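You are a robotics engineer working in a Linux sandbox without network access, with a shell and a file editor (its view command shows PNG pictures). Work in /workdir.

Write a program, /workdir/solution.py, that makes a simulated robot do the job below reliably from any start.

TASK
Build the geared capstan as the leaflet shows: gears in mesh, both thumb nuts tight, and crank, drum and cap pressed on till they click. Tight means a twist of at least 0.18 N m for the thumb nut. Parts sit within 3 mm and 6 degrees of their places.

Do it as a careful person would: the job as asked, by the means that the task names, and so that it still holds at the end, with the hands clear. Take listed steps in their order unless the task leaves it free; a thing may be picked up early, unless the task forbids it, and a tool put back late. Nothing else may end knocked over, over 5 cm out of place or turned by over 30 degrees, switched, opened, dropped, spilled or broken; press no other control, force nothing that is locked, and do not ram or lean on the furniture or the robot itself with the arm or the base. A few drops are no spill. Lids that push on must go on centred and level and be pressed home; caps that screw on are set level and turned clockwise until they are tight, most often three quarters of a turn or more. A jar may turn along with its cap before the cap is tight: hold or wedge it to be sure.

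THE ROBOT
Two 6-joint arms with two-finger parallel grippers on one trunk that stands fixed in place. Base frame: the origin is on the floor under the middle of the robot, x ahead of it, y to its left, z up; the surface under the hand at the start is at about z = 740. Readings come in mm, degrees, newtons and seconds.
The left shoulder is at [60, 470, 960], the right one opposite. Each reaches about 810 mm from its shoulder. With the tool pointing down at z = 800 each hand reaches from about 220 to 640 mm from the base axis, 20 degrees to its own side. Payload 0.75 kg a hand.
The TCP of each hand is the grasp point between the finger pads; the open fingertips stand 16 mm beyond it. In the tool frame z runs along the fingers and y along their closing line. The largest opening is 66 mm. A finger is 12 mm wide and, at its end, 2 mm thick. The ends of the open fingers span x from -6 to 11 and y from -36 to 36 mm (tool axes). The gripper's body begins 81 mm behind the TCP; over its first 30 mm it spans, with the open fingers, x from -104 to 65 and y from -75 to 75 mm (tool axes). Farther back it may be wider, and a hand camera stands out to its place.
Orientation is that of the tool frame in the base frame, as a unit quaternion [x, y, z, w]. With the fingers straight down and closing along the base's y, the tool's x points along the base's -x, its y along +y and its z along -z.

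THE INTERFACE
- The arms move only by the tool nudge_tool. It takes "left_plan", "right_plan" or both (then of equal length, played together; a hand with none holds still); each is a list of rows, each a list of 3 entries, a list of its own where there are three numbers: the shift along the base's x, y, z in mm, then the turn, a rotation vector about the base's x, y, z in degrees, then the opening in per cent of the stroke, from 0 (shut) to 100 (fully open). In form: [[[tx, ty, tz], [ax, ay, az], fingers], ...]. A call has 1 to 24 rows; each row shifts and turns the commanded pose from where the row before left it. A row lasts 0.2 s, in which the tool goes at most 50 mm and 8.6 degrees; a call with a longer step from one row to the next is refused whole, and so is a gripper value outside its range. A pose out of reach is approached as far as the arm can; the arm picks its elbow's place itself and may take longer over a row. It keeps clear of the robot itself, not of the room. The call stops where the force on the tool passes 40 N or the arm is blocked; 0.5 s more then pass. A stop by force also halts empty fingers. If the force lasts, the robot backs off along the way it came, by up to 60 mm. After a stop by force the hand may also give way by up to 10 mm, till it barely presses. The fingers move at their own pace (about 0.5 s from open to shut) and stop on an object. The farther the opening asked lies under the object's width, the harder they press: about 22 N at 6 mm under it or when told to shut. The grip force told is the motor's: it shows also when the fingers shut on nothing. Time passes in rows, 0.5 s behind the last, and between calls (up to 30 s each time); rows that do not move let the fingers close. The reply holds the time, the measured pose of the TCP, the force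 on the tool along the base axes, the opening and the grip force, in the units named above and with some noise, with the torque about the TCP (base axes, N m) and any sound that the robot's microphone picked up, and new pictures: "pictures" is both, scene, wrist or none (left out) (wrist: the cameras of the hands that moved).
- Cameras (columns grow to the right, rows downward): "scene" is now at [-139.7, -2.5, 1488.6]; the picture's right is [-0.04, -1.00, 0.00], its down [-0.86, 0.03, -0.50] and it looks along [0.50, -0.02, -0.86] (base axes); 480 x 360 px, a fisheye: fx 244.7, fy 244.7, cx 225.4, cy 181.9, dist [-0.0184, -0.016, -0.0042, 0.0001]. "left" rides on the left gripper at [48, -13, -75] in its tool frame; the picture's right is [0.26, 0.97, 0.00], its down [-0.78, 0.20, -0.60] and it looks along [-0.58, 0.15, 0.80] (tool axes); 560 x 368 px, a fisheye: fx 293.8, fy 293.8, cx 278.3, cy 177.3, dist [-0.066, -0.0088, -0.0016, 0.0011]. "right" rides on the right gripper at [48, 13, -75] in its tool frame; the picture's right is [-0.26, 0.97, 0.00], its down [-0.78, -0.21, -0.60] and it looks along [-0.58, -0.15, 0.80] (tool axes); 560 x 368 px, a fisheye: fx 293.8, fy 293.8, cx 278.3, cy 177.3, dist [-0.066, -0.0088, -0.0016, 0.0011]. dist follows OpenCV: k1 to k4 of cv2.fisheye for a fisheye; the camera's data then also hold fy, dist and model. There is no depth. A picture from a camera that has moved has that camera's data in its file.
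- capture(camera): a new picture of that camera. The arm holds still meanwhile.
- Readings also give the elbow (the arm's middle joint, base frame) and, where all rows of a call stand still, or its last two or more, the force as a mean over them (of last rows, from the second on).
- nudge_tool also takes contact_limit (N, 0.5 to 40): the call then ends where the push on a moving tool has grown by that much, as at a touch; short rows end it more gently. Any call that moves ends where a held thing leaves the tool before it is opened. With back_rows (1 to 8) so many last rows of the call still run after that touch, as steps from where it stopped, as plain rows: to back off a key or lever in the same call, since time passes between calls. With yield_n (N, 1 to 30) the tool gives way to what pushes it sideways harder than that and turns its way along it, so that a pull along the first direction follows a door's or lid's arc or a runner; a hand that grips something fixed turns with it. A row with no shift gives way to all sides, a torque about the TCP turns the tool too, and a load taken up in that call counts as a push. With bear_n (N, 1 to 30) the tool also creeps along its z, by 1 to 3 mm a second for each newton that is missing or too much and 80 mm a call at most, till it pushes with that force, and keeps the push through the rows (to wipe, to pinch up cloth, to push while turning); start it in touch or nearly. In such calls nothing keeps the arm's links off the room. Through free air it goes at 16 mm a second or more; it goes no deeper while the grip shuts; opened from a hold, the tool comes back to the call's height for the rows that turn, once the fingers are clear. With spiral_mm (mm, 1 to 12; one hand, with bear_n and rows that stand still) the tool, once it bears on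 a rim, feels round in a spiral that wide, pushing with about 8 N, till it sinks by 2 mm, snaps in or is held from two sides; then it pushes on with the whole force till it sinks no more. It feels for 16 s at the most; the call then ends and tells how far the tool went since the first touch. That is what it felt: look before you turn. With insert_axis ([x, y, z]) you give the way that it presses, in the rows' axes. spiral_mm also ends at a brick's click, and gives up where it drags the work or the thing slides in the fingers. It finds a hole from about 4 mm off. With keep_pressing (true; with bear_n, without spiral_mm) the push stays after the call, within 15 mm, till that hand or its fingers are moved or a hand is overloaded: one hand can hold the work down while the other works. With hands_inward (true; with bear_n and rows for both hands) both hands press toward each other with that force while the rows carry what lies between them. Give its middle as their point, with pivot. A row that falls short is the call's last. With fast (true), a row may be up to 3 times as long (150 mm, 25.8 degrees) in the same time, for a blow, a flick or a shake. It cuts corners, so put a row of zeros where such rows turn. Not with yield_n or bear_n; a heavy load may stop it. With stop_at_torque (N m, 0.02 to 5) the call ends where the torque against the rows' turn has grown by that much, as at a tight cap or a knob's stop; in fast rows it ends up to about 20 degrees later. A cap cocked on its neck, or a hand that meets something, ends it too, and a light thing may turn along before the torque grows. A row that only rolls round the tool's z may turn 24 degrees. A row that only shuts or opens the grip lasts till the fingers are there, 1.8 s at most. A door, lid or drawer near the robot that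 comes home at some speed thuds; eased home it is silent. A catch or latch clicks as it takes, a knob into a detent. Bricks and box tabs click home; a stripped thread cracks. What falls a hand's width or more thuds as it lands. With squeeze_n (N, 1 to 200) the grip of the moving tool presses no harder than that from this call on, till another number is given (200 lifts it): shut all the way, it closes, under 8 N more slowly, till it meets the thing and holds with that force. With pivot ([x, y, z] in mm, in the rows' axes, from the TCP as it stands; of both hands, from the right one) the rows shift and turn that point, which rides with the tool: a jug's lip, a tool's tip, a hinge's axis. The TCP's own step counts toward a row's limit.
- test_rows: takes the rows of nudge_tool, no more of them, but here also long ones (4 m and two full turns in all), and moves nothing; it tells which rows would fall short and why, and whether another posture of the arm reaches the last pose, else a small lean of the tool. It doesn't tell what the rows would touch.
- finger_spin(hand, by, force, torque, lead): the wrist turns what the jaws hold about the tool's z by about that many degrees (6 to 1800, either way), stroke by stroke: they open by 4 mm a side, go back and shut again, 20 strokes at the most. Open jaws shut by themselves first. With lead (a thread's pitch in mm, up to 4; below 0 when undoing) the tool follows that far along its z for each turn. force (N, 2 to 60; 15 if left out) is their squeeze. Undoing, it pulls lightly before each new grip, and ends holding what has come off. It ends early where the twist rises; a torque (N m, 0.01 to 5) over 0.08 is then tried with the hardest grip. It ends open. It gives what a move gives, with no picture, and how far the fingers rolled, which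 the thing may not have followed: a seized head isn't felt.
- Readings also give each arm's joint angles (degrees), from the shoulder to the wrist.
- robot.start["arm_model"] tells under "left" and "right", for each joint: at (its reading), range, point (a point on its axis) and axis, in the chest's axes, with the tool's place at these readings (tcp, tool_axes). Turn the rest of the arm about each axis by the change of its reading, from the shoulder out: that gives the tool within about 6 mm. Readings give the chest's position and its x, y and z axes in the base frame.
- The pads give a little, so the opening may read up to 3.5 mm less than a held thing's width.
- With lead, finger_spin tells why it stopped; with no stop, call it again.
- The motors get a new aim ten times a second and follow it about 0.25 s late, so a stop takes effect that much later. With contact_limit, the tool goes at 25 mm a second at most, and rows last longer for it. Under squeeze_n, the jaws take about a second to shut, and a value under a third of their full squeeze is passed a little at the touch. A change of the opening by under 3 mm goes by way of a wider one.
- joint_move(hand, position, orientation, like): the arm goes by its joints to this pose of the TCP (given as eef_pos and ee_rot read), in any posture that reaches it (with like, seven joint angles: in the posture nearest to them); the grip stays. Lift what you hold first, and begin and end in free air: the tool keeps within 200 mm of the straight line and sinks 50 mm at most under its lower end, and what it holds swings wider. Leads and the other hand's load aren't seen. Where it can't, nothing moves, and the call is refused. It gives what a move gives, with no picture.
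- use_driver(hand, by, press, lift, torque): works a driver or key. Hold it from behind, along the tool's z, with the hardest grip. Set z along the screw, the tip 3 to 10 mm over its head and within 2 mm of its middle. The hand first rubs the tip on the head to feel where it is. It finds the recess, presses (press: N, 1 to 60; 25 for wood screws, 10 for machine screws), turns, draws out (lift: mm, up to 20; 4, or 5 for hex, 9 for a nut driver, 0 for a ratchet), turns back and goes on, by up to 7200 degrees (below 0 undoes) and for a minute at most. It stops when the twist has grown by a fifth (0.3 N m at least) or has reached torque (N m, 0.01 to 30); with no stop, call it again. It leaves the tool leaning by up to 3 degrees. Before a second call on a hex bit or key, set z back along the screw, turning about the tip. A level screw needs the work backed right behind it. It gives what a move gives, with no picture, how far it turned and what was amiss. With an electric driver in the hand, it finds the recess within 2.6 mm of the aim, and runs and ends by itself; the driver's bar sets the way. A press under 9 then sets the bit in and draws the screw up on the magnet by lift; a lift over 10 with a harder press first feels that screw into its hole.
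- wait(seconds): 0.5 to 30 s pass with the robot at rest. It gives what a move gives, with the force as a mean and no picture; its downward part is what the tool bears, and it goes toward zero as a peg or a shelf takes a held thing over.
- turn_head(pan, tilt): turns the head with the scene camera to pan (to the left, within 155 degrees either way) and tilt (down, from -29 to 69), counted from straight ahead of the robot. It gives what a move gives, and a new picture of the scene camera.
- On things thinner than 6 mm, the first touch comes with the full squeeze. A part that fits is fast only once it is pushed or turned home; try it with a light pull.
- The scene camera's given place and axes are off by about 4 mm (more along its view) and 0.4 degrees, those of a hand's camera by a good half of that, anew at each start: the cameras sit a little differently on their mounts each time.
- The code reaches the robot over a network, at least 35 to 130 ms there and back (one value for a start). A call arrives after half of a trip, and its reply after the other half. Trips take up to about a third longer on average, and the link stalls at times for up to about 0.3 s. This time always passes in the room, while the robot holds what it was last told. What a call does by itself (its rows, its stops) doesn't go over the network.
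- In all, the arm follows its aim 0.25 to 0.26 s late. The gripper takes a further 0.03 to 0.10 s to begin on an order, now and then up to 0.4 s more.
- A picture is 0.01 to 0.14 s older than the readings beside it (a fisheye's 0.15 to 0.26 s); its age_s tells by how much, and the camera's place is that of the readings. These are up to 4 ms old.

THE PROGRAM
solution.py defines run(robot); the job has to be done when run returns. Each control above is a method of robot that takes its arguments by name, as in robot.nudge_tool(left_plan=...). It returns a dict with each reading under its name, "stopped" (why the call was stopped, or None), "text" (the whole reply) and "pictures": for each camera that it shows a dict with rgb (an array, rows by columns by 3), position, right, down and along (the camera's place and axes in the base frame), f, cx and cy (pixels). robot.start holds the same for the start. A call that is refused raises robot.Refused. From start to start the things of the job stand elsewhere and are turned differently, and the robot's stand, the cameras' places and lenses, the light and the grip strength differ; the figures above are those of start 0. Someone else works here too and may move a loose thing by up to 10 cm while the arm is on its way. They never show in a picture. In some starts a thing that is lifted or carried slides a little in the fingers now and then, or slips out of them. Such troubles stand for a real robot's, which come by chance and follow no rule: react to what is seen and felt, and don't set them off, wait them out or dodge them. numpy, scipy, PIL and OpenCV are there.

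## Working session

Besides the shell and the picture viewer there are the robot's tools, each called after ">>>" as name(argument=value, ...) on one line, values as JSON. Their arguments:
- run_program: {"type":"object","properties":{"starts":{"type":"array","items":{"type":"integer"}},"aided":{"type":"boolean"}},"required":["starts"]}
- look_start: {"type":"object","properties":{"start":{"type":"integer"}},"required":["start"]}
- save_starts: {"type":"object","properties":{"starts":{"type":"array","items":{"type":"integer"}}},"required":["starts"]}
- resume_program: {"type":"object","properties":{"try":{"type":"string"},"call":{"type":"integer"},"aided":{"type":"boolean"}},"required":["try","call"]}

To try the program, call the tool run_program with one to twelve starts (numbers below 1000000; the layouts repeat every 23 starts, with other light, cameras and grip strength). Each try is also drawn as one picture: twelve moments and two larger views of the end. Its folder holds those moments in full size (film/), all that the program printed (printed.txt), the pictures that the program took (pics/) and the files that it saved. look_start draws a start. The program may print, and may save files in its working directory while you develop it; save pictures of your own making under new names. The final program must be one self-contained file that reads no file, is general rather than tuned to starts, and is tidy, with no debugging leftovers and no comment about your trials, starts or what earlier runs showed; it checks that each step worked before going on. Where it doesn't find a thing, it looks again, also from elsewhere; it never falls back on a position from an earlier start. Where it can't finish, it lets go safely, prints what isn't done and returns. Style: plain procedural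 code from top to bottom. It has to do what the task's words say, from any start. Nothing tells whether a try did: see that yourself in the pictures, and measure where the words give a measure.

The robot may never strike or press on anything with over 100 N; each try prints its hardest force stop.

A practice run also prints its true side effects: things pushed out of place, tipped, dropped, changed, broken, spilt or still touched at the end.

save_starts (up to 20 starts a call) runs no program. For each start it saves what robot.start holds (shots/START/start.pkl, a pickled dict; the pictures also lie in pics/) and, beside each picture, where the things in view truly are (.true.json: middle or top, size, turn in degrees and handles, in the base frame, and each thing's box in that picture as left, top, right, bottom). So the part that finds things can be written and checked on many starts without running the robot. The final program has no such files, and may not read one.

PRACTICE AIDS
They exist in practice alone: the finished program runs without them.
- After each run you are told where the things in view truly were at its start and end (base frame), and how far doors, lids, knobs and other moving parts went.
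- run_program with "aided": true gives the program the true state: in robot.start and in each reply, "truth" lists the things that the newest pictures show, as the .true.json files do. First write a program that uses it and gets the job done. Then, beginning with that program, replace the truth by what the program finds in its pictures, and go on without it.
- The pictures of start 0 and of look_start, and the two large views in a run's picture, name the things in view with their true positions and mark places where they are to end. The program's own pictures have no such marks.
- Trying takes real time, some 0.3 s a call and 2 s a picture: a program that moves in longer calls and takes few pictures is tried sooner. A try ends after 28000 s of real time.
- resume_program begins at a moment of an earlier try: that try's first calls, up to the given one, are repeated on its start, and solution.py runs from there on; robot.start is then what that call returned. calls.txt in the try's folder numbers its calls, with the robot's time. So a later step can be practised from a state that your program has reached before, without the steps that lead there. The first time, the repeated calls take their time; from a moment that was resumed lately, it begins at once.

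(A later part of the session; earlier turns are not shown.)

```bash
cd /workdir; cat dev/final.py; cat dev/build.sh; cat dev/x_common.py dev/x_full.py dev/x_flip.py; wc -l src/*
```

```text
"""builds the stripped solution.py from src/"""
import glob, re, ast, builtins, sys
s = ''.join(open(f).read() for f in sorted(glob.glob('/workdir/src/*.py')))
out = []
for line in s.split('\n'):
    t = line.strip()
    if t.startswith(('job.note(', 'job.log(', 'job.mark(', 'tell(')): continue
    out.append(line)
s = '\n'.join(out)
s = re.sub(r'^( +)r = (bear\(.*,)\n    ', r'\1\2\n', s, flags=re.M)
s = re.sub(r'^( +)r = bear', r'\1bear', s, flags=re.M)
s = re.sub(r'\n{4,}', '\n\n\n', s).rstrip('\n') + '\n'
open('/workdir/solution.py', 'w').write(s)
tree = ast.parse(s)
for n, l in enumerate(s.split('\n'), 1):
    if len(l) > 100 or l != l.rstrip(): print('long/space', n, l)
    if re.search(r'truth|note\b.*\(|pickle|open\(', l): print('dev?', n, l)
loads = [n.id for n in ast.walk(tree) if isinstance(n, ast.Name) and isinstance(n.ctx, ast.Load)]
top = set()
for n in tree.body:
    if isinstance(n, (ast.FunctionDef, ast.ClassDef)): top.add(n.name)
    elif isinstance(n, ast.Assign): top |= {x.id for t in n.targets for x in ast.walk(t) if isinstance(x, ast.Name)}
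    elif isinstance(n, (ast.Import, ast.ImportFrom)): top |= {a.asname or a.name for a in n.names}
print('unused', sorted(top - set(loads) - {'run'}))
for f in tree.body:
    if isinstance(f, ast.FunctionDef):
        st = {n.id for n in ast.walk(f) if isinstance(n, ast.Name) and isinstance(n.ctx, ast.Store)} | {a.arg for a in ast.walk(f) if isinstance(a, ast.arg)} | {n.name for n in ast.walk(f) if isinstance(n, (ast.FunctionDef, ast.ExceptHandler)) and n is not f and n.name}
        ld = {n.id for n in ast.walk(f) if isinstance(n, ast.Name) and isinstance(n.ctx, ast.Load)}
        if st - ld - {'_'}: print('unused local', f.name, st - ld - {'_'})
        if ld - st - top - set(dir(builtins)): print('UNDEFINED', f.name, ld - st - top - set(dir(builtins)))
        if st & top: print('shadows', f.name, st & top)
print(len(s.split('\n')), 'lines')
#!/bin/bash
# usage: build.sh [extra files appended]  -> solution.py ; also dev/sol.py (library only)
cd /workdir
cat src/*.py > dev/sol.py
cat src/*.py "$@" > solution.py
python3 -m py_compile solution.py


# ======== dev only
import pickle, time, copy
np.set_printoptions(precision=2, suppress=True, linewidth=170)
def dev_job(robot):
    job = Record(robot=robot, arms=[new_arm(n, robot.start) for n in ("left", "right")], tag='', LOG=[], truth={}, n=0)
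    out = open('notes.txt', 'w')
    def note(*a): print('[%d]' % job.n, *[round(x, 2) if isinstance(x, float) else x for x in a], file=out, flush=True)
    def log(control, arguments, reply):
        job.n += 1
        job.LOG.append((job.tag, dict(reply, control=control, arguments=arguments, n=job.n, arms=[dict(error=a.error.copy(), mount=a.mount.copy(), lag=a.lag.copy()) for a in job.arms])))
    job.note, job.log = note, log
    return job
def truths(reply):
    return [t for t in reply.get('truth') or []]
def dump(job, **extra):
    pickle.dump(job.LOG, open('log.pkl', 'wb'))
    pickle.dump(dict(arms=[dict(vars(a), held=None) for a in job.arms], plate=job.plate.frame, **extra), open('end.pkl', 'wb'))
def merged(*replies):
    T = []
    for r in replies:
        T += [t for t in truths(r) if not any(u['name'] == t['name'] and length(np.subtract(u['centre'], t['centre'])) < 5 for u in T)]
    return T
KIND={'drive pinion':'pinion','double gear':'blue gear','output gear':'output gear','short spacer':'short spacer','long spacer':'long spacer','bridge pillar':'pillar','bridge bar':'bridge bar','thumb nut':'thumb nut','hand crank':'crank','capstan drum':'drum','drum cap':'cap','capstan bedplate':'bedplate','capstan leaflet':'leaflet'}
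D6 = np.r_[1, 1, 1, DEG, DEG, DEG]
def checkpoint(job):
    state = {k: v for k, v in vars(job).items() if k not in ('robot', 'note', 'log', 'LOG')}
    pickle.dump(state, open('state_%d.pkl' % job.n, 'wb')); job.note('checkpoint')
def restore(robot, path):
    job = dev_job(robot); vars(job).update(pickle.load(open(path, 'rb')))
    for arm in job.arms: read_arm(arm, robot.start)
    return job
def aided_start(robot):
    job = dev_job(robot); job.things, job.clutter = [], []
    for arm in job.arms:
        move(job, arm, pose(arm.shoulder + [210, -30 * arm.side, 70], tool_axes(0)), 35)
    job.tag = 'scene'
    r = play(job, job.arms[0], [row(job.arms[0])], pictures='scene')
    T = job.T = merged(robot.start, r); n = 0
    for t in T:
        if t['name'] in KIND:
            k = KIND[t['name']]
            if k == 'blue gear':
                n += 1; k = k if n == 1 else 'yellow gear'
            job.things.append(Record(name=k, frame=on_table(*t['centre'][:2], (t['yaw'] + 90) * DEG), seat=None))
        else: job.clutter.append((*t['centre'][:2], np.hypot(*t['size'][:2]) / 2, t['size'][2]))
    job.plate = named(job, 'bedplate')[0]
    if not named(job, 'leaflet'): job.things.append(Record(name='leaflet', frame=job.plate.frame @ pose((275, 40, 0))))
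    job.tag = 'cal'
    calibrate(job)
    checkpoint(job)
    return job
def named(job, name): return [t for t in job.things if t.name == name]
def true_of(reply, part):
    c = [t for t in truths(reply) if KIND.get(t['name']) == part.name.replace('yellow', 'blue')]
    t = min(c, key=lambda t: length(t['centre'][:2] - part.frame[:2, 3])) if c else None
    return t and (t['centre'], t['foot_top_z'], t['tilt'], t['yaw'])
def say(job, arm, reply, what, target=None):
    t = true_tool(arm)
    job.note(what, 'foot' if target is not None else 'tcp', (carry(inverse(target), (t @ arm.grip)[:3, 3]) if target is not None else t[:3, 3]), 'F', reply[arm.name + '_wrist_force'], 'w', arm.width, reply['stopped'] or '')
def aided_more(job):
    job.builder = job.arms[0]
    c = job.plate.frame[:3, 3]
    job.table_spots = np.array([(x, y, TABLE) for x in np.arange(c[0] - 195, 700, 12) for y in np.arange(-300, c[1] + 420, 12)])
    for t in job.things: t.seat = getattr(t, 'seat', None)
    if length(named(job, 'blue gear')[0].frame[:2, 3] - job.builder.shoulder[:2]) > length(named(job, 'yellow gear')[0].frame[:2, 3] - job.builder.shoulder[:2]):
        a, b = named(job, 'blue gear')[0], named(job, 'yellow gear')[0]; a.name, b.name = b.name, a.name
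def local(job, part): return carry(inverse(job.plate.frame), part.frame[:3, 3])
def tell(job, arm, r, what):
    extra = [l for l in r['text'].split('\n') if not l.startswith(('left_', 'right_', 'chest', 'head', 'clock', 'left joints', 'truth', 'stopped'))]
    job.note(what, 't', r['clock'], local(job, arm.held) if arm.held else true_tool(arm)[:3, 3], 'F', r[arm.name + '_wrist_force'], 'M', r[arm.name + '_moment'], 'w', arm.width, (r['stopped'] or '')[:100], str(extra)[:300])
def hook(job):
    out = open('notes.txt', 'w'); job.LOG = []; job.n = getattr(job, 'n', 0); job.tag = getattr(job, 'tag', '')
    def note(*a): print('[%d]' % job.n, *[round(x, 2) if isinstance(x, float) else x for x in a], file=out, flush=True)
    def log(control, arguments, reply):
        job.n += 1
        job.LOG.append((job.tag, dict(reply, control=control, arguments=arguments, n=job.n, arms=[dict(error=a.error.copy(), mount=a.mount.copy(), lag=a.lag.copy(), held=a.held and a.held.name) for a in job.arms],
                                      things=[(t.name, t.frame, t.seat) for t in job.things] if reply.get('pictures') else None)))
        heard = [l for l in reply['text'].split('\n') if l.startswith('heard')]
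        if (heard and heard != ['heard: snap']) or (reply.get('stopped') and 'stop_at_torque' not in arguments): note('!!', heard, reply.get('stopped'))
    def mark():
        state = {k: v for k, v in vars(job).items() if k not in ('robot', 'note', 'log', 'LOG', 'mark')}
        pickle.dump(state, open('state_%d.pkl' % job.n, 'wb')); note('checkpoint')
    job.note, job.log, job.mark = note, log, mark
    return job
RESUME = None
LAST = 99
def run(robot):
    job = new_job(robot)
    if RESUME:
        vars(job).update(pickle.load(open(RESUME, 'rb')))
        for t in job.things: t.kind = getattr(t, "kind", t.name)
        job.surveyed = True
        for arm in job.arms: read_arm(arm, robot.start)
    hook(job)
    try:
        if not RESUME or job.tag == 'ready': job.step = 0; job.tag = 'ready'; persist(job, get_ready)
        while job.step < min(len(STEPS), LAST):
            name, y, tip, seat = STEPS[job.step]
            job.tag = name; job.note('=====', job.tag, job.LOG[-1][1]['clock'] if job.LOG else '')
            job.mark()
            fit_part(job, name, y, tip, seat)
            job.step += 1
        print('built')
    except Trouble as e:
        job.note('TROUBLE', e); print(job.tag, e)
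    finally: dump(job)
    try:
        free_hands(job)
        for arm in job.arms: park(job, arm)
        play(job, job.builder, [row(job.builder)], pictures='scene')
    finally: dump(job)
def topple(job, again, part):
    keep = SHAPES['upturned nut'], GRIPS['upturned nut'], dict(NUT_RESTS)
    SHAPES['upturned nut'], GRIPS['upturned nut'] = SHAPES['thumb nut'], (26, 8.8, 4); NUT_RESTS['upturned nut'] = 9
    try:
        part.name = 'upturned nut'
        if part.frame is None: find(job, part); part.name = 'upturned nut'
        if not move_part(job, part): raise Trouble('no topple')
    finally: SHAPES['upturned nut'], GRIPS['upturned nut'] = keep[:2]; NUT_RESTS.update(keep[2])
def fetch(job, again, part):
    if part.frame is None: find(job, part)
    bring(job, part); pick_up(job, job.builder, part); set_down(job, job.builder)
def nuts(job, what):
    r = play(job, job.builder, [row(job.builder)], pictures='scene')
    job.note('NUTS', what, [(t['centre'], t['tilt']) for t in truths(r) if t['name'] == 'thumb nut'])
def run(robot):
    job = new_job(robot)
    if RESUME:
        vars(job).update(pickle.load(open(RESUME, 'rb')))
        for t in job.things: t.kind = getattr(t, 'kind', t.name)
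        for arm in job.arms: read_arm(arm, robot.start)
    hook(job)
    try:
        if not RESUME:
            for arm in job.arms: move(job, arm, rest_pose(arm), 35)
            read_scene(job); views = calibrate(job); study_fixtures(job, views)
            survey(job, job.plate.frame[:3, 3], 490, [sort_colours(job, view) for view in views]); job.mark()
        for k, part in enumerate(p for p in job.parts if p.kind == 'thumb nut'):
            job.tag = 'topple'; persist(job, topple, part)
            if k: lost(part, '')
            job.tag = 'fetch'; job.note('=====', job.tag); job.mark(); persist(job, fetch, part)
            t = true_of(job.LOG[-1][1], part) or true_of([r for _, r in job.LOG if r.get('pictures')][-1], part)
            print('nut', k, job.n, t and t[2])
    except Trouble as e:
        job.note('TROUBLE', e); print(job.tag, e)
    finally: dump(job)
  108 src/10_head.py
  223 src/20_arm.py
  101 src/30_shapes.py
  232 src/40_sight.py
   55 src/42_colour.py
  111 src/45_travel.py
   88 src/47_scene.py
  122 src/50_calibrate.py
  184 src/60_measure.py
  179 src/65_survey.py
  268 src/70_handling.py
  108 src/75_plate.py
  219 src/80_build.py
  101 src/90_main.py
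 2099 total
```

```bash
cd /workdir; cat src/10_head.py src/20_arm.py src/30_shapes.py
```

```text
"""Builds the geared capstan from its loose parts, in the order of the leaflet.

The left arm builds; the right arm brings over what the left cannot reach.  Things are found and
measured by fitting their outlines to the hand cameras' pictures, and the same fits calibrate
the arms, whose readings are some degrees off.  Lengths are in mm and angles in radians; a pose
is a 4 x 4 matrix in the base frame, and a thing's origin is the middle of its foot.
"""
from itertools import product
from types import SimpleNamespace as Record

import cv2
import numpy as np
from scipy.optimize import least_squares
from scipy.spatial.transform import Rotation

DEG = np.pi / 180
TABLE = 740.0
UP = np.array([0.0, 0.0, 1.0])
X_AXIS, Y_AXIS = np.eye(3)[:2]


class Trouble(Exception):
    """A step did not work out."""


def lost(part, reason):
    """Keeps only the place where a part was last known to be, and returns the trouble."""
    part.last_place, part.frame, part.seat = part.frame[:3, 3], None, None
    return Trouble(f"the {part.name} {reason}")


# ---------------------------------------------------------------- geometry

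def turn(vector):
    """The rotation matrix of a rotation vector."""
    return cv2.Rodrigues(np.asarray(vector, float))[0]


def turn_vector(matrix):
    return Rotation.from_matrix(matrix).as_rotvec()


def pose(position=(0, 0, 0), rotation=np.eye(3)):
    result = np.eye(4)
    result[:3, :3], result[:3, 3] = rotation, position
    return result


def on_table(x, y, yaw=0.0):
    return pose((x, y, TABLE), turn(yaw * UP))


def inverse(frame):
    return pose(-frame[:3, :3].T @ frame[:3, 3], frame[:3, :3].T)


def carry(frame, points):
    """Points given in a frame, in the frame's parent."""
    return np.asarray(points, float) @ frame[:3, :3].T + frame[:3, 3]


def nudged(frame, step):
    """The frame shifted by step[:3] and turned about its origin by step[3:]."""
    return pose(frame[:3, 3] + step[:3], turn(step[3:6]) @ frame[:3, :3])


def raised(frame, height):
    return pose(frame[:3, 3] + height * UP, frame[:3, :3])


def step_between(start, end):
    return np.r_[end[:3, 3] - start[:3, 3], turn_vector(end[:3, :3] @ start[:3, :3].T)]


def yaw_of(frame):
    return np.arctan2(frame[1, 0], frame[0, 0])


def upright_on_table(frame):
    return on_table(*frame[:2, 3], yaw_of(frame))


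def tilt_of(frame):
    return np.arccos(np.clip(frame[2, 2], -1, 1))


def wrapped(angle, period=2 * np.pi):
    return (angle + period / 2) % period - period / 2


def length(vectors):
    return np.linalg.norm(vectors, axis=-1)


def unit(vectors):
    return vectors / (length(vectors)[..., None] + 1e-12)


def outward(angles):
    """Level unit vectors at these angles."""
    angles = np.asarray(angles, float)
    return np.stack([np.cos(angles), np.sin(angles), np.zeros_like(angles)], -1)


def tool_axes(yaw, lean=0.0):
    """Fingers down, the camera behind them looking along yaw, the tips leaning ahead."""
    return turn(yaw * UP) @ turn((np.pi - lean) * Y_AXIS)


# ---------------------------------------------------------------- the arms

UPPER_ARM, FOREARM, HAND = 305.85, 300.0, 199.8
FULL_OPENING = 66.0
# The wrist's pitch is kept well off zero, where its other two joints would flip over.
JOINT_LOW = np.array([-172, -85, -5, -60, 14, -170]) * DEG
JOINT_HIGH = np.array([172, 80.2, 160, 60, 122, 170]) * DEG
STIFFNESS = np.array([43, 265, 227, 10, 37, 10]) * 1000.0  # N mm for each radian of lag
# An arm's errors: six joint offsets, the sag of shoulder, elbow and wrist, a shift of its base.
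ERROR_MEAN = np.r_[np.zeros(6), 0.7 * DEG, 0, 0, 0, 0, 0]
ERROR_SPREAD = np.r_[np.array([2, 2, 2, 3.5, 3, 3, 0.4, 0.5, 0.3]) * DEG, 5, 5, 6]


def new_arm(name, start):
    side = 1 if name == "left" else -1
    model = start["arm_model"][name]
    camera_axes = np.array([[0.2561 * side, -0.776, -0.5764],
                            [0.9666, 0.2056 * side, 0.1526 * side],
                            [0.0, -0.5962, 0.8028]])
    arm = Record(name=name, side=side, error=ERROR_MEAN.copy(), held=None, grip=None,
                 shoulder=np.round(np.add(model["point"][1], start["chest position"]), -1),
                 mount=pose((47.8, -12.8 * side, -74.8),
                            Rotation.from_matrix(camera_axes).as_matrix()),
                 mounts=[], opening=FULL_OPENING)
    arm.mount_as_built = arm.mount
    read_arm(arm, start)
    arm.lag = 0.3 * droop(arm.joints)
    return arm


def read_arm(arm, reply):
    reading = pose(reply[arm.name + "_eef_pos"],
                   Rotation.from_quat(reply[arm.name + "_ee_rot"]).as_matrix())
    arm.joints = joints_for(arm, reading)
    arm.width = reply[arm.name + "_width"]
    if arm.held:
        arm.held.frame = true_tool(arm) @ arm.grip


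def chain(arm, joints):
    """The tool's pose, and a point and the axis of each joint."""
    rotation, axes, frames = np.eye(3), [], []
    for angle, axis in zip(joints, (UP, Y_AXIS, Y_AXIS, UP, Y_AXIS, UP)):
        axes.append(rotation @ axis)
        rotation = rotation @ turn(angle * axis)
        frames.append(rotation)
    elbow = arm.shoulder + UPPER_ARM * frames[1][:, 2]
    wrist = elbow + FOREARM * frames[2][:, 2]
    points = np.array([arm.shoulder, arm.shoulder, elbow, wrist, wrist, wrist])
    return pose(wrist + HAND * rotation[:, 2], rotation), points, np.array(axes)


def joints_for(arm, tool):
    """Joint angles, elbow up, for a tool pose; the arm is stretched if that is too far."""
    wrist = tool[:3, 3] - HAND * tool[:3, 2] - arm.shoulder
    cosine = (wrist @ wrist - UPPER_ARM ** 2 - FOREARM ** 2) / (2 * UPPER_ARM * FOREARM)
    bend = np.arccos(np.clip(cosine, -1, 1))
    waist = np.arctan2(wrist[1], wrist[0])
    lift = (np.arctan2(length(wrist[:2]), wrist[2])
            - np.arctan2(FOREARM * np.sin(bend), UPPER_ARM + FOREARM * cosine))
    rest = (turn(waist * UP) @ turn((lift + bend) * Y_AXIS)).T @ tool[:3, :3]
    twist = wrapped(np.arctan2(rest[1, 2], rest[0, 2]), np.pi)
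    rest = turn(-twist * UP) @ rest
    return np.array([waist, lift, bend, twist, np.arctan2(rest[0, 2], rest[2, 2]),
                     np.arctan2(rest[1, 0], rest[1, 1])])


def offset_terms(joints):
    """How each joint's true angle depends on the first nine errors."""
    upper = np.sin(joints[1])
    fore = np.sin(joints[1] + joints[2])
    hand = np.sin(joints[1] + joints[2] + joints[4])
    terms = np.eye(6, 9)
    terms[1, 6], terms[2, 7], terms[4, 8] = 0.7 * upper + 0.4 * fore, fore, hand
    return terms


def true_tool(arm, joints=None):
    """Where the tool truly is at these joint readings."""
    joints = arm.joints if joints is None else joints
    tool = chain(arm, joints + offset_terms(joints) @ arm.error[:9])[0]
    tool[:3, 3] += arm.error[9:]
    return tool


def readings_for(arm, tool):
    """The joint readings at which the tool truly has this pose."""
    joints = joints_for(arm, pose(tool[:3, 3] - arm.error[9:], tool[:3, :3]))
    return joints - offset_terms(joints - arm.error[:6]) @ arm.error[:9]


def reaches(arm, tool, least_bend=18 * DEG):
    joints = readings_for(arm, tool)
    return (np.all(joints > JOINT_LOW) and np.all(joints < JOINT_HIGH)
            and min(joints[2], joints[2] + arm.error[2]) > least_bend)


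def joint_effects(points, axes, about):
    """Shift of a point on the tool, and the tool's turn, for each joint's turn."""
    return np.vstack([np.cross(axes, about - points).T, axes.T])


def droop(joints):
    """How far gravity pulls each joint from its command."""
    upper, fore, hand = np.sin(np.cumsum(joints[[1, 2, 4]]))
    return np.array([0, 1.05 * upper + 0.6 * fore, 0.6 * fore, 0, 0.3 * hand, 0]) * DEG


def friction_band(joints):
    """How far each joint's command must lead before the joint follows."""
    return np.array([0.3, 0.32, 0.28, 0.16, 0.2, 0.36]) * DEG + np.abs(droop(joints)) / 3


# ---------------------------------------------------------------- motion

def call(job, control, **arguments):
    """Uses one of the robot's controls and takes in its readings."""
    try:
        reply = getattr(job.robot, control)(**arguments)
    except job.robot.Refused as refusal:
        raise Trouble(f"the robot refused {control}: {refusal}") from refusal
    if "clock" in reply:
        for arm in job.arms:
            read_arm(arm, reply)
    job.sounds += [sound for sound in ("snap", "pop") if sound in reply.get("heard", "")]
    job.log(control, arguments, reply)
    return reply


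def row(arm, step=np.zeros(6)):
    return [step[:3].tolist(), (step[3:] / DEG).tolist(), 100 * arm.opening / FULL_OPENING]


def play(job, arm, rows, **options):
    """Plays the rows, in as many calls as they need, up to a stop."""
    for first in range(0, len(rows), 24):
        reply = call(job, "nudge_tool", **{arm.name + "_plan": rows[first:first + 24]}, **options)
        if reply["stopped"]:
            break
    return reply


def steer(job, arm, path, touching=False, push=np.zeros(6), **options):
    """Moves through a list of joint readings, leading each joint by its friction and the push.

    The lag is how far the command is ahead of the joints.  In free air, most of what they miss
    is put down to the model and made up for from then on; in touch, it is what presses.
    """
    last, lag, rows = arm.joints, arm.lag, []
    command = chain(arm, last + lag - droop(last))[0]
    for joints in path:
        band = friction_band(joints)
        lag = np.clip(lag + (joints - last) * band / (0.03 * DEG), -band, band)
        lag = np.where(push > 0, band + push, lag)
        aim = chain(arm, joints + lag - droop(joints))[0]
        step = step_between(command, aim)
        share = max(length(step[:3]) / 45, length(step[3:]) / (8.4 * DEG))
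        count = int(share / (3 if options.get("fast") else 1)) + 1
        rows += [row(arm, step / count)] * count
        command, last = aim, joints
    reply = play(job, arm, rows, **options)
    arm.lag = lag + (last - arm.joints) * (1 if touching else 0.3)
    if reply["stopped"]:
        arm.lag = np.zeros(6)
    if arm.held and arm.width < GRIPS[arm.held.name][0] - 8:
        part, arm.held = arm.held, None
        raise lost(part, "has slipped out of the fingers")
    if reply["stopped"] and not touching:
        raise Trouble(f"the {arm.name} arm was stopped: {reply['stopped']}")
    return reply


def line(arm, start, end, stride):
    """Joint readings along a straight line between two true poses."""
    step = step_between(start, end)
    count = int(max(length(step[:3]) / stride, length(step[3:]) / (7.5 * DEG))) + 1
    return [readings_for(arm, nudged(start, step * (index + 1) / count)) for index in range(count)]


def move(job, arm, goal, stride=25, **options):
    return steer(job, arm, line(arm, true_tool(arm), goal, stride), **options)


def settle(job, arm, goal, point=(0, 0, 0), within=(1, 1, 0.9)):
    """Works a point of the tool to its place in the goal, to about (aside, up, degrees)."""
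    for slack in (1, 1, 1, 1.2, 1.5, 1.8, 2, 2):
        tool = true_tool(arm)
        miss = np.r_[carry(goal, point) - carry(tool, point), step_between(tool, goal)[3:]]
        if np.all([length(miss[:2]), abs(miss[2]), length(miss[3:]) / DEG]
                  < np.multiply(slack, within)):
            return
        _, points, axes = chain(arm, arm.joints + arm.error[:6])
        effects = joint_effects(points, axes, carry(tool, point))
        weights = np.r_[np.array([1, 1, 0.5]) / 0.3, np.full(3, 2 / (within[2] * DEG))]
        step = np.linalg.solve(effects, miss)
        free = np.abs(step) > np.r_[0.02, 0.02, 0.04, np.full(3, 0.4 * within[2])] * DEG
        step = np.zeros(6)
        step[free] = np.linalg.lstsq(effects[:, free] * weights[:, None], miss * weights)[0]
        steer(job, arm, [arm.joints + step])


def bear(job, arm, goal, force, aside=(0, 0), rock=0.0, twist=0.0):
    """Presses down at a pose by shoulder and elbow alone, which keeps the hand upright.

    The wrist shifts the fingertips aside, and rocks and twists them so that nothing sticks.
    """
    tool, points, axes = chain(arm, arm.joints + arm.error[:6])
    effects = joint_effects(points, axes, carry(tool, [0, 0, 25]))
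    joints = readings_for(arm, goal)
    joints[3:5] += np.linalg.solve(effects[:2, 3:5], aside)
    phases = np.linspace(0, 2 * np.pi, 11 if rock or twist else 3)[1:]
    path = np.tile(joints, (len(phases), 1))
    path[:, 4] += rock / length(effects[:2, 4]) * np.sin(2 * phases)
    path[:, 5] += twist * np.sin(phases)
    push = -force * effects[2] / STIFFNESS * [0, 1, 1, 0, 0, 0]
    return steer(job, arm, path, touching=True, push=push)


def set_opening(job, arm, opening, **options):
    arm.opening = float(np.clip(opening, 0, FULL_OPENING))
    return play(job, arm, [row(arm)] * 2, **options)



# ---------------------------------------------------------------- shapes

def solid(rings, rim=False, boxy=False):
    """A solid from its level outlines, foot first; with rim, its top stands out from its side.

    Its columns (middle, half sides, rounding, top) stand for it when clearance is reckoned.
    """
    fine, columns = [rings[0]], []
    for low, high in zip(rings, rings[1:]):
        count = int(np.ceil((high[0, 2] - low[0, 2]) / 1.5))
        fine += list(np.linspace(low, high, max(count, 1) + 1)[1:])
        both = np.vstack([low, high])[:, :2]
        half = np.ptp(both, axis=0) / 2
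        if count:
            columns.append([*(both.min(axis=0) + half), *(half * boxy), half.max() * (not boxy),
                            high[0, 2]])
    rings = np.array(fine)
    ahead = np.roll(rings, -1, axis=1)
    return Record(rings=rings, ahead=ahead, middles=(rings[:-1] + ahead[1:]) / 2, rim=rim,
                  normals=np.cross(ahead[1:] - rings[:-1], rings[1:] - ahead[:-1]), columns=columns)


def turned(*profile, at=(0, 0), rim=False):
    """A round solid from (radius, height) or, for a gear's rim, (radius, height, teeth)."""
    toothed = any(len(level) > 2 for level in profile)
    sides = 192 if toothed else 48 if profile[0][0] > 5 else 24
    angles = np.arange(sides) * 2 * np.pi / sides
    rings = []
    for radius, height, *teeth in profile:
        cut = np.zeros(sides)
        if teeth:
            pitch = 2 * np.pi / teeth[0]
            cut = np.interp(np.abs(wrapped(angles, pitch)) / pitch, *TOOTH)
        rings.append(outward(angles) * (radius - cut)[:, None] + [*at, height])
    return solid(rings, rim)


def hole(radius, height, y=0):
    return turned((radius, height), at=(0, y), rim=True)


def block(*profile, slant=0, rim=False):
    """A solid from rectangles (half x, half y, height), which may move along x with height."""
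    corners = np.array([[1, -1, 0], [1, 1, 0], [-1, 1, 0], [-1, -1, 0], [1, -1, 0]])
    square = np.vstack([np.linspace(start, end, count, endpoint=False)
                        for start, end, count in zip(corners, corners[1:], (80, 24, 80, 24))])
    return solid([square * [half_x, half_y, 0] + [slant * height, 0, height]
                  for half_x, half_y, height in profile], rim, True)


def silhouette(shape, eye):
    """Middles and vectors of the edges that part a shape's front from its back."""
    middles, vectors = [], []
    for piece in shape:
        facing = (np.sum((eye - piece.middles) * piece.normals, axis=-1) > 0).astype(int)
        top = np.full(piece.rings.shape[1], int(eye[2] > piece.rings[-1, 0, 2]))
        level = np.diff(np.vstack([0 * top, facing, top]), axis=0)
        if piece.rim:
            level[-1] = top
        upright = np.roll(facing, 1, axis=1) - facing
        for sense, start, end in ((level, piece.rings, piece.ahead),
                                  (upright, piece.rings[:-1], piece.rings[1:])):
            edge = sense != 0
            middles.append((start[edge] + end[edge]) / 2)
            vectors.append((end[edge] - start[edge]) * sense[edge][:, None])
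    return np.vstack(middles), np.vstack(vectors)


TOOTH = (0.1, 0.3), (0, 4.1)
PLATE_TOP = 12.0
PINS = {100: 69.5, 54: 47.3, 18: 52.3, -18: 52.3, -54: 47.3, -100: 69.5}
WHEEL = (25.6, 0, 24), (25.6, 8.5, 24)
DOUBLE_GEAR = [turned(*WHEEL, (13.6, 8.5, 12), (13.6, 20.5, 12)), hole(2.95, 20.5)]
SHAPES = {
    "bedplate": [block((42, 120, 3.4), (42, 120, 10.2), (40.2, 118.2, PLATE_TOP))] + [
        turned((2.85, PLATE_TOP), (2.85, top - 1), (2.2, top), at=(0, y))
        for y, top in PINS.items()],
    "leaflet": [block(*((97 - 0.362 * z, 210, z) for z in np.linspace(0, 265, 14)), slant=0.14)],
    "short spacer": [turned((7.4, 0), (7.4, 11), rim=True), hole(2.95, 11)],
    "long spacer": [turned((7.4, 0), (7.4, 22), rim=True), hole(2.95, 22)],
    "pinion": [turned((13.6, 0, 12), (13.6, 8.7, 12), (7.8, 8.7), (7.8, 43.5), (3.8, 43.5),
                      (3.8, 51.8), (2.8, 52.8))],
    "blue gear": DOUBLE_GEAR,
    "yellow gear": DOUBLE_GEAR,
    "output gear": [turned(*WHEEL, (7.8, 8.5), (7.8, 21.3), (3.8, 21.3), (3.8, 29.8), (2.8, 30.8))],
    "pillar": [turned((7.8, 0), (7.8, 33.7)), hole(2.95, 33.7)],
    "bridge bar": [block((15, 116, 0), (15, 116, 8.8), rim=True)] + [
        hole(8.6 if abs(y) == 54 else 3.55, 8.8, y) for y in PINS],
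    "thumb nut": [turned((9.3, 0), (12.9, 3.6), (12.9, 13.8)), hole(2.95, 13.8)],
    "upturned nut": [turned((12.9, 0), (12.9, 10)), turned((6.5, 10), (6.5, 13.8), rim=True),
                     hole(3.9, 13.8)],
    "nut on edge": [block(*((5, 12.9 * np.sin(angle), 12.9 * (1 - np.cos(angle)))
                            for angle in np.linspace(0.1, np.pi - 0.1, 15)))],
    "crank": [turned((19.8, 0), (19.8, 11.4)),
              turned((4, 11.4), (5.7, 26.4), (3.7, 29), at=(12.8, 0))],
    "drum": [turned((18.9, 0), (18.9, 9), (11.3, 14), (11.3, 25), (16.85, 29.7), (16.85, 38),
                    (2.95, 38), (2.95, 45), (2.2, 46))],
    "cap": [turned((11, 0), (11, 10), (10.2, 11.6), (7.8, 13.9), (4.4, 15.3), (1, 15.8))],
}
```

```bash
cd /workdir; cat src/60_measure.py src/65_survey.py
```

```text
# ---------------------------------------------------------------- measuring things

# For things that are not round: the range of turns to search through, and the step, in degrees.
TURNS = {"pinion": (30, 3), "blue gear": (30, 2.5), "yellow gear": (30, 2.5),
         "output gear": (15, 2.5), "crank": (360, 12), "bridge bar": (13.5, 1.5),
         "nut on edge": (180, 10)}
COLOURS = {"short spacer": [PALE], "long spacer": [PALE], "pinion": [ORANGE], "blue gear": [BLUE],
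           "yellow gear": [YELLOW], "output gear": [GREEN], "pillar": [DARK], "bridge bar": [PALE],
           "crank": [DARK, RED], "drum": [RED], "cap": [PALE, DARK], "thumb nut": [YELLOW, PALE],
           "upturned nut": [YELLOW, PALE], "nut on edge": [YELLOW, PALE]}
# The ways a thumb nut can rest, with weights for the edges found: those of its collar are faint.
NUT_RESTS = {"thumb nut": 1.0, "upturned nut": 1.38, "nut on edge": 1.0}


def placed(job):
    return [thing for thing in job.things if thing.frame is not None]


def fixtures(job):
    """The leaflet, the plate and what is built on it."""
    return [job.leaflet, job.plate] + [part for part in job.parts if part.seat is not None]


def sort_colours(job, view):
    hidden = view.blind | grown(height_map(view, fixtures(job)) > 0, 3)
    view.colours = colours_of(view, ~hidden & table_pixels(job, view))
    view.unsure = grown(hidden, 10)
    return view


def inspect(job, arm):
    return sort_colours(job, look(job, arm))


def turns_of(thing):
    period, step = TURNS.get(thing.name, (1, 1))
    return np.arange(-(period // step // 2), period / step / 2) * step * DEG


def cover_for(job, view, thing):
    """The height map of the other things that may hide some of this one."""
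    others = [other for other in placed(job) if other.frame is not thing.frame
              and length(other.frame[:2, 3] - thing.frame[:2, 3]) < 200]
    return height_map(view, others)


def inside_and_around(view, thing):
    inside = height_map(view, [thing]) > 0
    return inside, grown(inside, 7) & ~grown(inside, 2)


def likeness(view, thing):
    """From 0 to 1, how well the thing's colours fill its outline, with bare wood around it."""
    inside, around = (view.colours[mask] for mask in inside_and_around(view, thing))
    share = np.isin(inside, COLOURS[thing.name]).sum() / (np.sum(inside != HIDDEN) + 10)
    bare = 1 - np.sum(around > WOOD) / (np.sum(around != HIDDEN) + 10)
    if thing.name == "cap":  # its flanks mirror the wood
        share = np.interp(share, (0, 0.33, 0.55, 1), (0, 0.9, 0.9, 0.3))
    return share * bare ** 3


def search_by_colour(view, thing, reach):
    """The thing's pose, shifted so that its outline best encloses a patch of its colours."""
    shifts, scores = level_shifts(reach, 1.5), 0
    middle = carry(thing.frame, skin(thing)).mean(axis=0)
    moves = project(view, middle + shifts) - project(view, middle)
    own = np.isin(view.colours, COLOURS[thing.name]) * 1.0 - (view.colours == WOOD)
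    for sign, mask in zip((1, -1), inside_and_around(view, thing)):
        pixels = np.argwhere(mask)[::mask.sum() // 400 + 1, ::-1]
        scores += sign * pick(own, pixels + moves[:, None]).sum(axis=1) / (len(pixels) + 1)
    return nudged(thing.frame, np.r_[shifts[scores.argmax()], 0, 0, 0])


def locate(job, view, thing, reach):
    """Measures a thing that stands upright within reach of where it is thought to be."""
    cover, turns, layers = cover_for(job, view, thing), turns_of(thing), edge_layers(view, 1)

    def starts():
        if reach > 4:
            yield search_by_colour(view, thing, reach)
            yield search(view, thing, edge_layers(view, 2), reach, 2, turns[::2], cover)[1]
        yield search(view, thing, layers, reach, 1, turns[::2], cover)[1]

    fits = []
    for frame in starts():
        guess = Record(name=thing.name, frame=frame)
        guess.frame = search(view, guess, layers, 3, 1, turns, cover)[1]
        fit = fit_thing(view, guess, spread((4, 4, 0.8), (0.3, 0.3, 4)), (3, 2, 1.5), cover)
        fit.likeness = likeness(view, Record(name=thing.name, frame=fit.frame))
        fit.score = fit.found * fit.likeness
        fits.append(fit)
        if fit.score > 0.6:
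            break
    return max(fits, key=lambda fit: fit.score)


def measure_part(job, arm, part, reach):
    """Measures a part from the hand; a loose nut may turn out to rest in another way."""
    view = inspect(job, arm)
    fit = locate(job, view, part, reach)
    if part.name in NUT_RESTS and part.seat is None:
        others = [(name, locate(job, view, Record(name=name, frame=part.frame), reach))
                  for name in NUT_RESTS if name != part.name]
        job.note("rests", part.name, fit.found, fit.score, [(name, round(float(other.found), 2), round(float(other.score), 2)) for name, other in others])
        name, other = max(others, key=lambda pair: NUT_RESTS[pair[0]] * pair[1].found)
        if (NUT_RESTS[name] * other.found > 1.1 * NUT_RESTS[part.name] * fit.found
                and other.score > 0.25):
            part.name, part.frame = name, upright_on_table(other.frame)
            raise Trouble("the thumb nut rests in another way than was thought")
    return fit


def measure_held(view):
    """Measures how the part sits between the fingers, which centre it along their closing line."""
    arm = view.arm
    part, tool = arm.held, true_tool(arm)
    pads, axes = carry(tool, [1, 0, 10]), np.kron(np.eye(2), tool[:3, :3])
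    lever = np.eye(6)
    lever[:3, 3:] = np.cross(np.eye(3), part.frame[:3, 3] - pads).T
    doubt = lever @ axes @ spread((1.5, 0.3, 1.5), (0.7, 3, 4)) @ axes.T @ lever.T
    best = fit_thing(view, part, doubt, (8, 5, 3, 2, 1.5))
    if best.found < 0.55:  # it may have slid or swung
        layers = edge_layers(view, 1)
        for drop, swing in product((0, 5), np.array([0, -10, 10]) * DEG):
            swung = nudged(pose(pads), np.r_[-drop * UP, swing * tool[:3, 1]]) @ pose(-pads)
            guess = Record(name=part.name, frame=swung @ part.frame)
            guess.frame = search(view, guess, layers, 7, 1)[1]
            fit = fit_thing(view, guess, 4 * doubt, (3, 2, 1.5), expected=part.frame)
            if fit.found > best.found + 0.1:
                best = fit
    return best


def put_plate(job, frame):
    job.plate.frame = frame
    for part in job.parts:
        if part.seat is not None:
            part.frame = frame @ part.seat


def on_plate(job, frame):
    return inverse(job.plate.frame) @ frame


def fit_plate(job, view, slack):
    """Fits the plate, which may have slid by about so many mm, around what is built on it."""
    plate = job.plate
    cover = cover_for(job, view, plate)
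    doubt = camera_doubt(view, plate.frame, 1, 0.25) + spread((slack, slack, 0), (0, 0, slack / 3))
    windows = (30, 20, 10, 5) if slack > 5 else (10, 5)
    rough = fit_thing(view, plate, doubt, windows, cover, contrast=PLATE_CONTRAST).frame
    fit = fit_thing(view, Record(name=plate.name, frame=rough), doubt, (2.5, 1.5), cover,
                    plate.frame)
    job.note("plate", fit.found, fit.least_found, fit.extent, step_between(job.plate.frame, fit.frame) / np.r_[1, 1, 1, DEG, DEG, DEG])
    return fit


def measure_plate(job, view):
    """Measures the plate from close by, where the arm's last errors then cancel out."""
    fit = fit_plate(job, view, 1.5)
    if fit.found < 0.6:
        raise Trouble("the bedplate is not where it was")
    put_plate(job, fit.frame)


def measure_on_pin(job, view, part, step):
    """Fits a part to its pin's line, at its seat or higher up; None if it is not there."""
    cover, layers = cover_for(job, view, part), edge_layers(view, 1)
    for heights in ([step.seat], np.arange(step.seat, step.tip, 2.5)):
        guesses = [Record(name=part.name, frame=job.plate.frame @ pose((0, step.y, height)))
                   for height in heights]
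        frame = max((search(view, guess, layers, 1, 1, turns_of(part), cover) for guess in guesses),
                    key=lambda result: result[0])[1]
        expected = on_plate(job, frame)
        expected[:2, 3] = 0, step.y
        fit = fit_thing(view, Record(name=part.name, frame=frame),
                        spread((0.6, 0.6, 3), (0.7, 0.7, 4)), (3, 2, 1.5), cover,
                        job.plate.frame @ expected)
        job.note("on pin", part.name, fit.found, fit.extent, on_plate(job, fit.frame)[:3, 3] - [0, step.y, step.seat])
        if fit.found > 0.45 and fit.extent > 80:
            return on_plate(job, fit.frame)
    return None


# ---------------------------------------------------------------- finding the parts

CLUTTER_LEVELS = 4, 12, 20, 30, 42, 56, 75, 100, 140, 200, 270


def shows(view, spots):
    """Which spots the view has in plain sight, from near and from above."""
    rays = spots - view.frame[:3, 3]
    return (length(rays) < np.minimum(440, -1.75 * rays[..., 2])) & ~pick(view.unsure,
                                                                         project(view, spots))


def plan_views(job, spots, views):
    """Few poses from which, with the views at hand, each spot is seen from two places."""
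    options, columns = [], obstacles(job)
    targets = spots[np.all(np.round(cells_of(spots)) % 12 == 0, axis=1)]
    for arm in job.arms:
        blank = Record(**{**vars(arm.sample), "unsure": grown(arm.sample.blind, 18)})
        points = hand_points(arm, FULL_OPENING)
        for target, yaw in product(targets, np.array([-60, -15, 30]) * arm.side * DEG):
            tool = viewpoint(arm, target, yaw, 0, 0, 250)
            if tool is not None and clearance(carry(tool, points), columns) > 25:
                options.append((arm, tool, shows(seen_from(blank, tool @ arm.mount), spots)))
    wanted, plan = 2 - sum(shows(view, spots) for view in views) + np.zeros(len(spots)), []
    while options:
        gains = [np.maximum(wanted, 0) @ seen * (1 if arm is job.builder else 0.75)
                 for arm, _, seen in options]
        if max(gains) < 8:
            break
        arm, tool, seen = options[np.argmax(gains)]
        plan.append((arm, tool))
        wanted -= seen
        options = [option for option in options if length(option[1][:3, 3] - tool[:3, 3]) > 60]
    return plan


def look_around(job, region, views):
    """Adds to the views until they cover a region of the table."""
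    spots = GRID[::4, ::4][region[::4, ::4]]
    behind = carry(inverse(job.leaflet.frame), spots)
    spots = spots[(behind[:, 0] < -110) | (np.abs(behind[:, 1]) > 230)]
    spots = spots[np.any(np.abs(carry(inverse(job.plate.frame), spots))[:, :2] > [55, 133], axis=1)]
    plan = plan_views(job, spots, views)
    job.note("views", len(spots), [(arm.name, tool[:3, 3].round()) for arm, tool in plan])
    for arm in job.arms[::-1]:
        tools = [tool for user, tool in plan if user is arm]
        while tools:
            make_way(job, arm)
            arm.opening = FULL_OPENING
            here = true_tool(arm)[:3, 3]
            travel(job, arm, tools.pop(np.argmin([length(tool[:3, 3] - here) for tool in tools])))
            views.append(inspect(job, arm))


def weight_of(view, spots):
    return 1 / length(spots - view.frame[:3, 3]) ** 4


def map_clutter(job, views, region):
    """Notes as clutter what no known thing explains and the views do not see through."""
    unexplained = [np.where(grown(height_map(view, placed(job)) > 0, 5), HIDDEN, view.colours)
                   for view in views]
    standing = region & grown(job.table, -5)
    for level, top in zip(CLUTTER_LEVELS, CLUTTER_LEVELS[1:]):
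        spots, votes = GRID[standing] + level * UP, 0
        for view, colours in zip(views, unexplained):
            seen = pick(colours, project(view, spots))
            votes += weight_of(view, spots) * np.select([seen == HIDDEN, seen == WOOD], [0, -2], 1)
        if level == CLUTTER_LEVELS[0]:
            job.clutter[region] = 0
            standing[standing] = votes > 0
        else:
            broad = grown(grown(standing, -7), 10)[standing]
            standing[standing] = (votes > 0) | (votes == 0) & (broad | (level < 42))
        job.clutter[standing] = top


def seeds(views, name):
    """The places on the table at which the views show patches of a part's size and colour."""
    points = skin(Record(name=name))
    height = 0.4 * points[:, 2].max()
    area = 2 * points[:, 0].max() * min(np.ptp(points, axis=0)[1:].max(), 40)
    found = []
    for view in views:
        for rows, columns in patches(grown(view.colours == COLOURS[name][0], 1), 30):
            spot = at_height(view, [columns.mean(), rows.mean()], TABLE + height)
            size = len(rows) * (length(spot - view.frame[:3, 3]) / view.focal) ** 2 / area
            if 0.25 < size < 4 and shows(view, spot):
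                found.append((weight_of(view, spot), spot))
    places = []
    for _, spot in sorted(found, key=lambda seed: -seed[0]):
        if all(length(spot - place) > 12 for place in places):
            places.append(spot)
    return [on_table(*place[:2]) for place in places]


def bar_seed(views):
    votes, weights = 0, 1e-14
    for view in views:
        seen = pick(view.colours, project(view, GRID + 6 * UP))
        weight = weight_of(view, GRID) * (seen != HIDDEN)
        votes, weights = votes + weight * np.where(seen == PALE, 1, -1), weights + weight
    return find_oblong(votes / weights, "bridge bar")[1]


def judge(job, views, name, frame):
    """Fits a part to the nearest views of a place; its score is how well they bear it out."""
    guess = Record(name=name, frame=frame, score=0)
    views = sorted((view for view in views if shows(view, frame[:3, 3])),
                   key=lambda view: -weight_of(view, frame[:3, 3]))
    fits = [locate(job, view, guess, 12) for view in views[:4]]
    if fits:
        places = np.array([fit.frame[:3, 3] for fit in fits])
        sides = np.array([view.arm.side for view in views[:4]])
        apart = length(places - places[:, None]) / np.where(sides == sides[:, None], 4.5, 11)
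        support = [fit.score for fit in fits] / (1 + apart ** 4)
        guess.frame = fits[support.sum(axis=1).argmax()].frame
        guess.score = support.sum(axis=1).max() / (len(fits) + 0.3)
    return guess


def study_fixtures(job, views):
    """Places the leaflet better, and finds the plate's crank end by its yellow dot."""
    steps, dots = [np.zeros(6)], 0
    for view in views:
        guess = Record(name="leaflet", frame=search(view, job.leaflet, edge_layers(view, 3), 48, 4,
                                                    np.arange(-4, 5, 2) * DEG)[1])
        fit = fit_thing(view, guess, spread((5, 5, 0.5), (0.1, 0.1, 2)), (6, 3))
        if fit.found > 0.5 and fit.extent > 200:
            steps.append(step_between(job.leaflet.frame, fit.frame))
        ends = carry(job.plate.frame, [[-35, 80.5, PLATE_TOP], [35, -80.5, PLATE_TOP]])
        pixels = project(view, ends)
        if not pick(view.blind, pixels).any():
            dots += np.sign(np.diff(tints(pick(view.image, pixels))[:, 2])[0])
    job.leaflet.frame = nudged(job.leaflet.frame, np.median(steps, axis=0))
    job.crank_end = 1 if dots >= 0 else -1
    job.note("dots", dots)


def identify(job, views, region):
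    """Gives a place to each loose part that has none or was thought to be in the region."""
    def within(frame):
        return pick(region, cells_of(frame[:3, 3]))

    wanted = [part for part in job.parts
              if part.seat is None and (part.frame is None or within(part.frame))]
    for part in wanted:
        if part.frame is not None:
            part.last_place, part.frame = part.frame[:3, 3], None
    guesses = [judge(job, views, name, frame) for name in sorted({part.name for part in wanted})
               for frame in ([bar_seed(views)] if name == "bridge bar" else seeds(views, name))]
    for guess in sorted(guesses, key=lambda guess: -guess.score):
        missing = [part for part in wanted if part.name == guess.name and part.frame is None]
        if missing and guess.score > 0.25 and all(
                length(other.frame[:2, 3] - guess.frame[:2, 3]) > 14 for other in placed(job)):
            missing[0].frame = guess.frame
            job.note("is", guess.name, guess.score, guess.frame[:2, 3])


def survey(job, middle, radius, views):
    """Looks over the table around a place, and finds the parts and the clutter there."""
    region = job.table & (length(GRID - middle) < radius)
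    look_around(job, region, views)
    identify(job, views, region)
    map_clutter(job, views + [job.overview], region)


def find(job, part):
    """Looks for a part near the place where it was, and then farther and farther off."""
    place, views = job.plate.frame[:3, 3] if part.last_place is None else part.last_place, []
    names = [part.kind] + ["nut on edge"] * (part.kind == "thumb nut")
    for radius, name in product((160, 320, 1000), names):
        part.name = name
        survey(job, place, radius, views)
        if part.frame is not None:
            return
    raise Trouble(f"the {part.kind} is not to be found")
```

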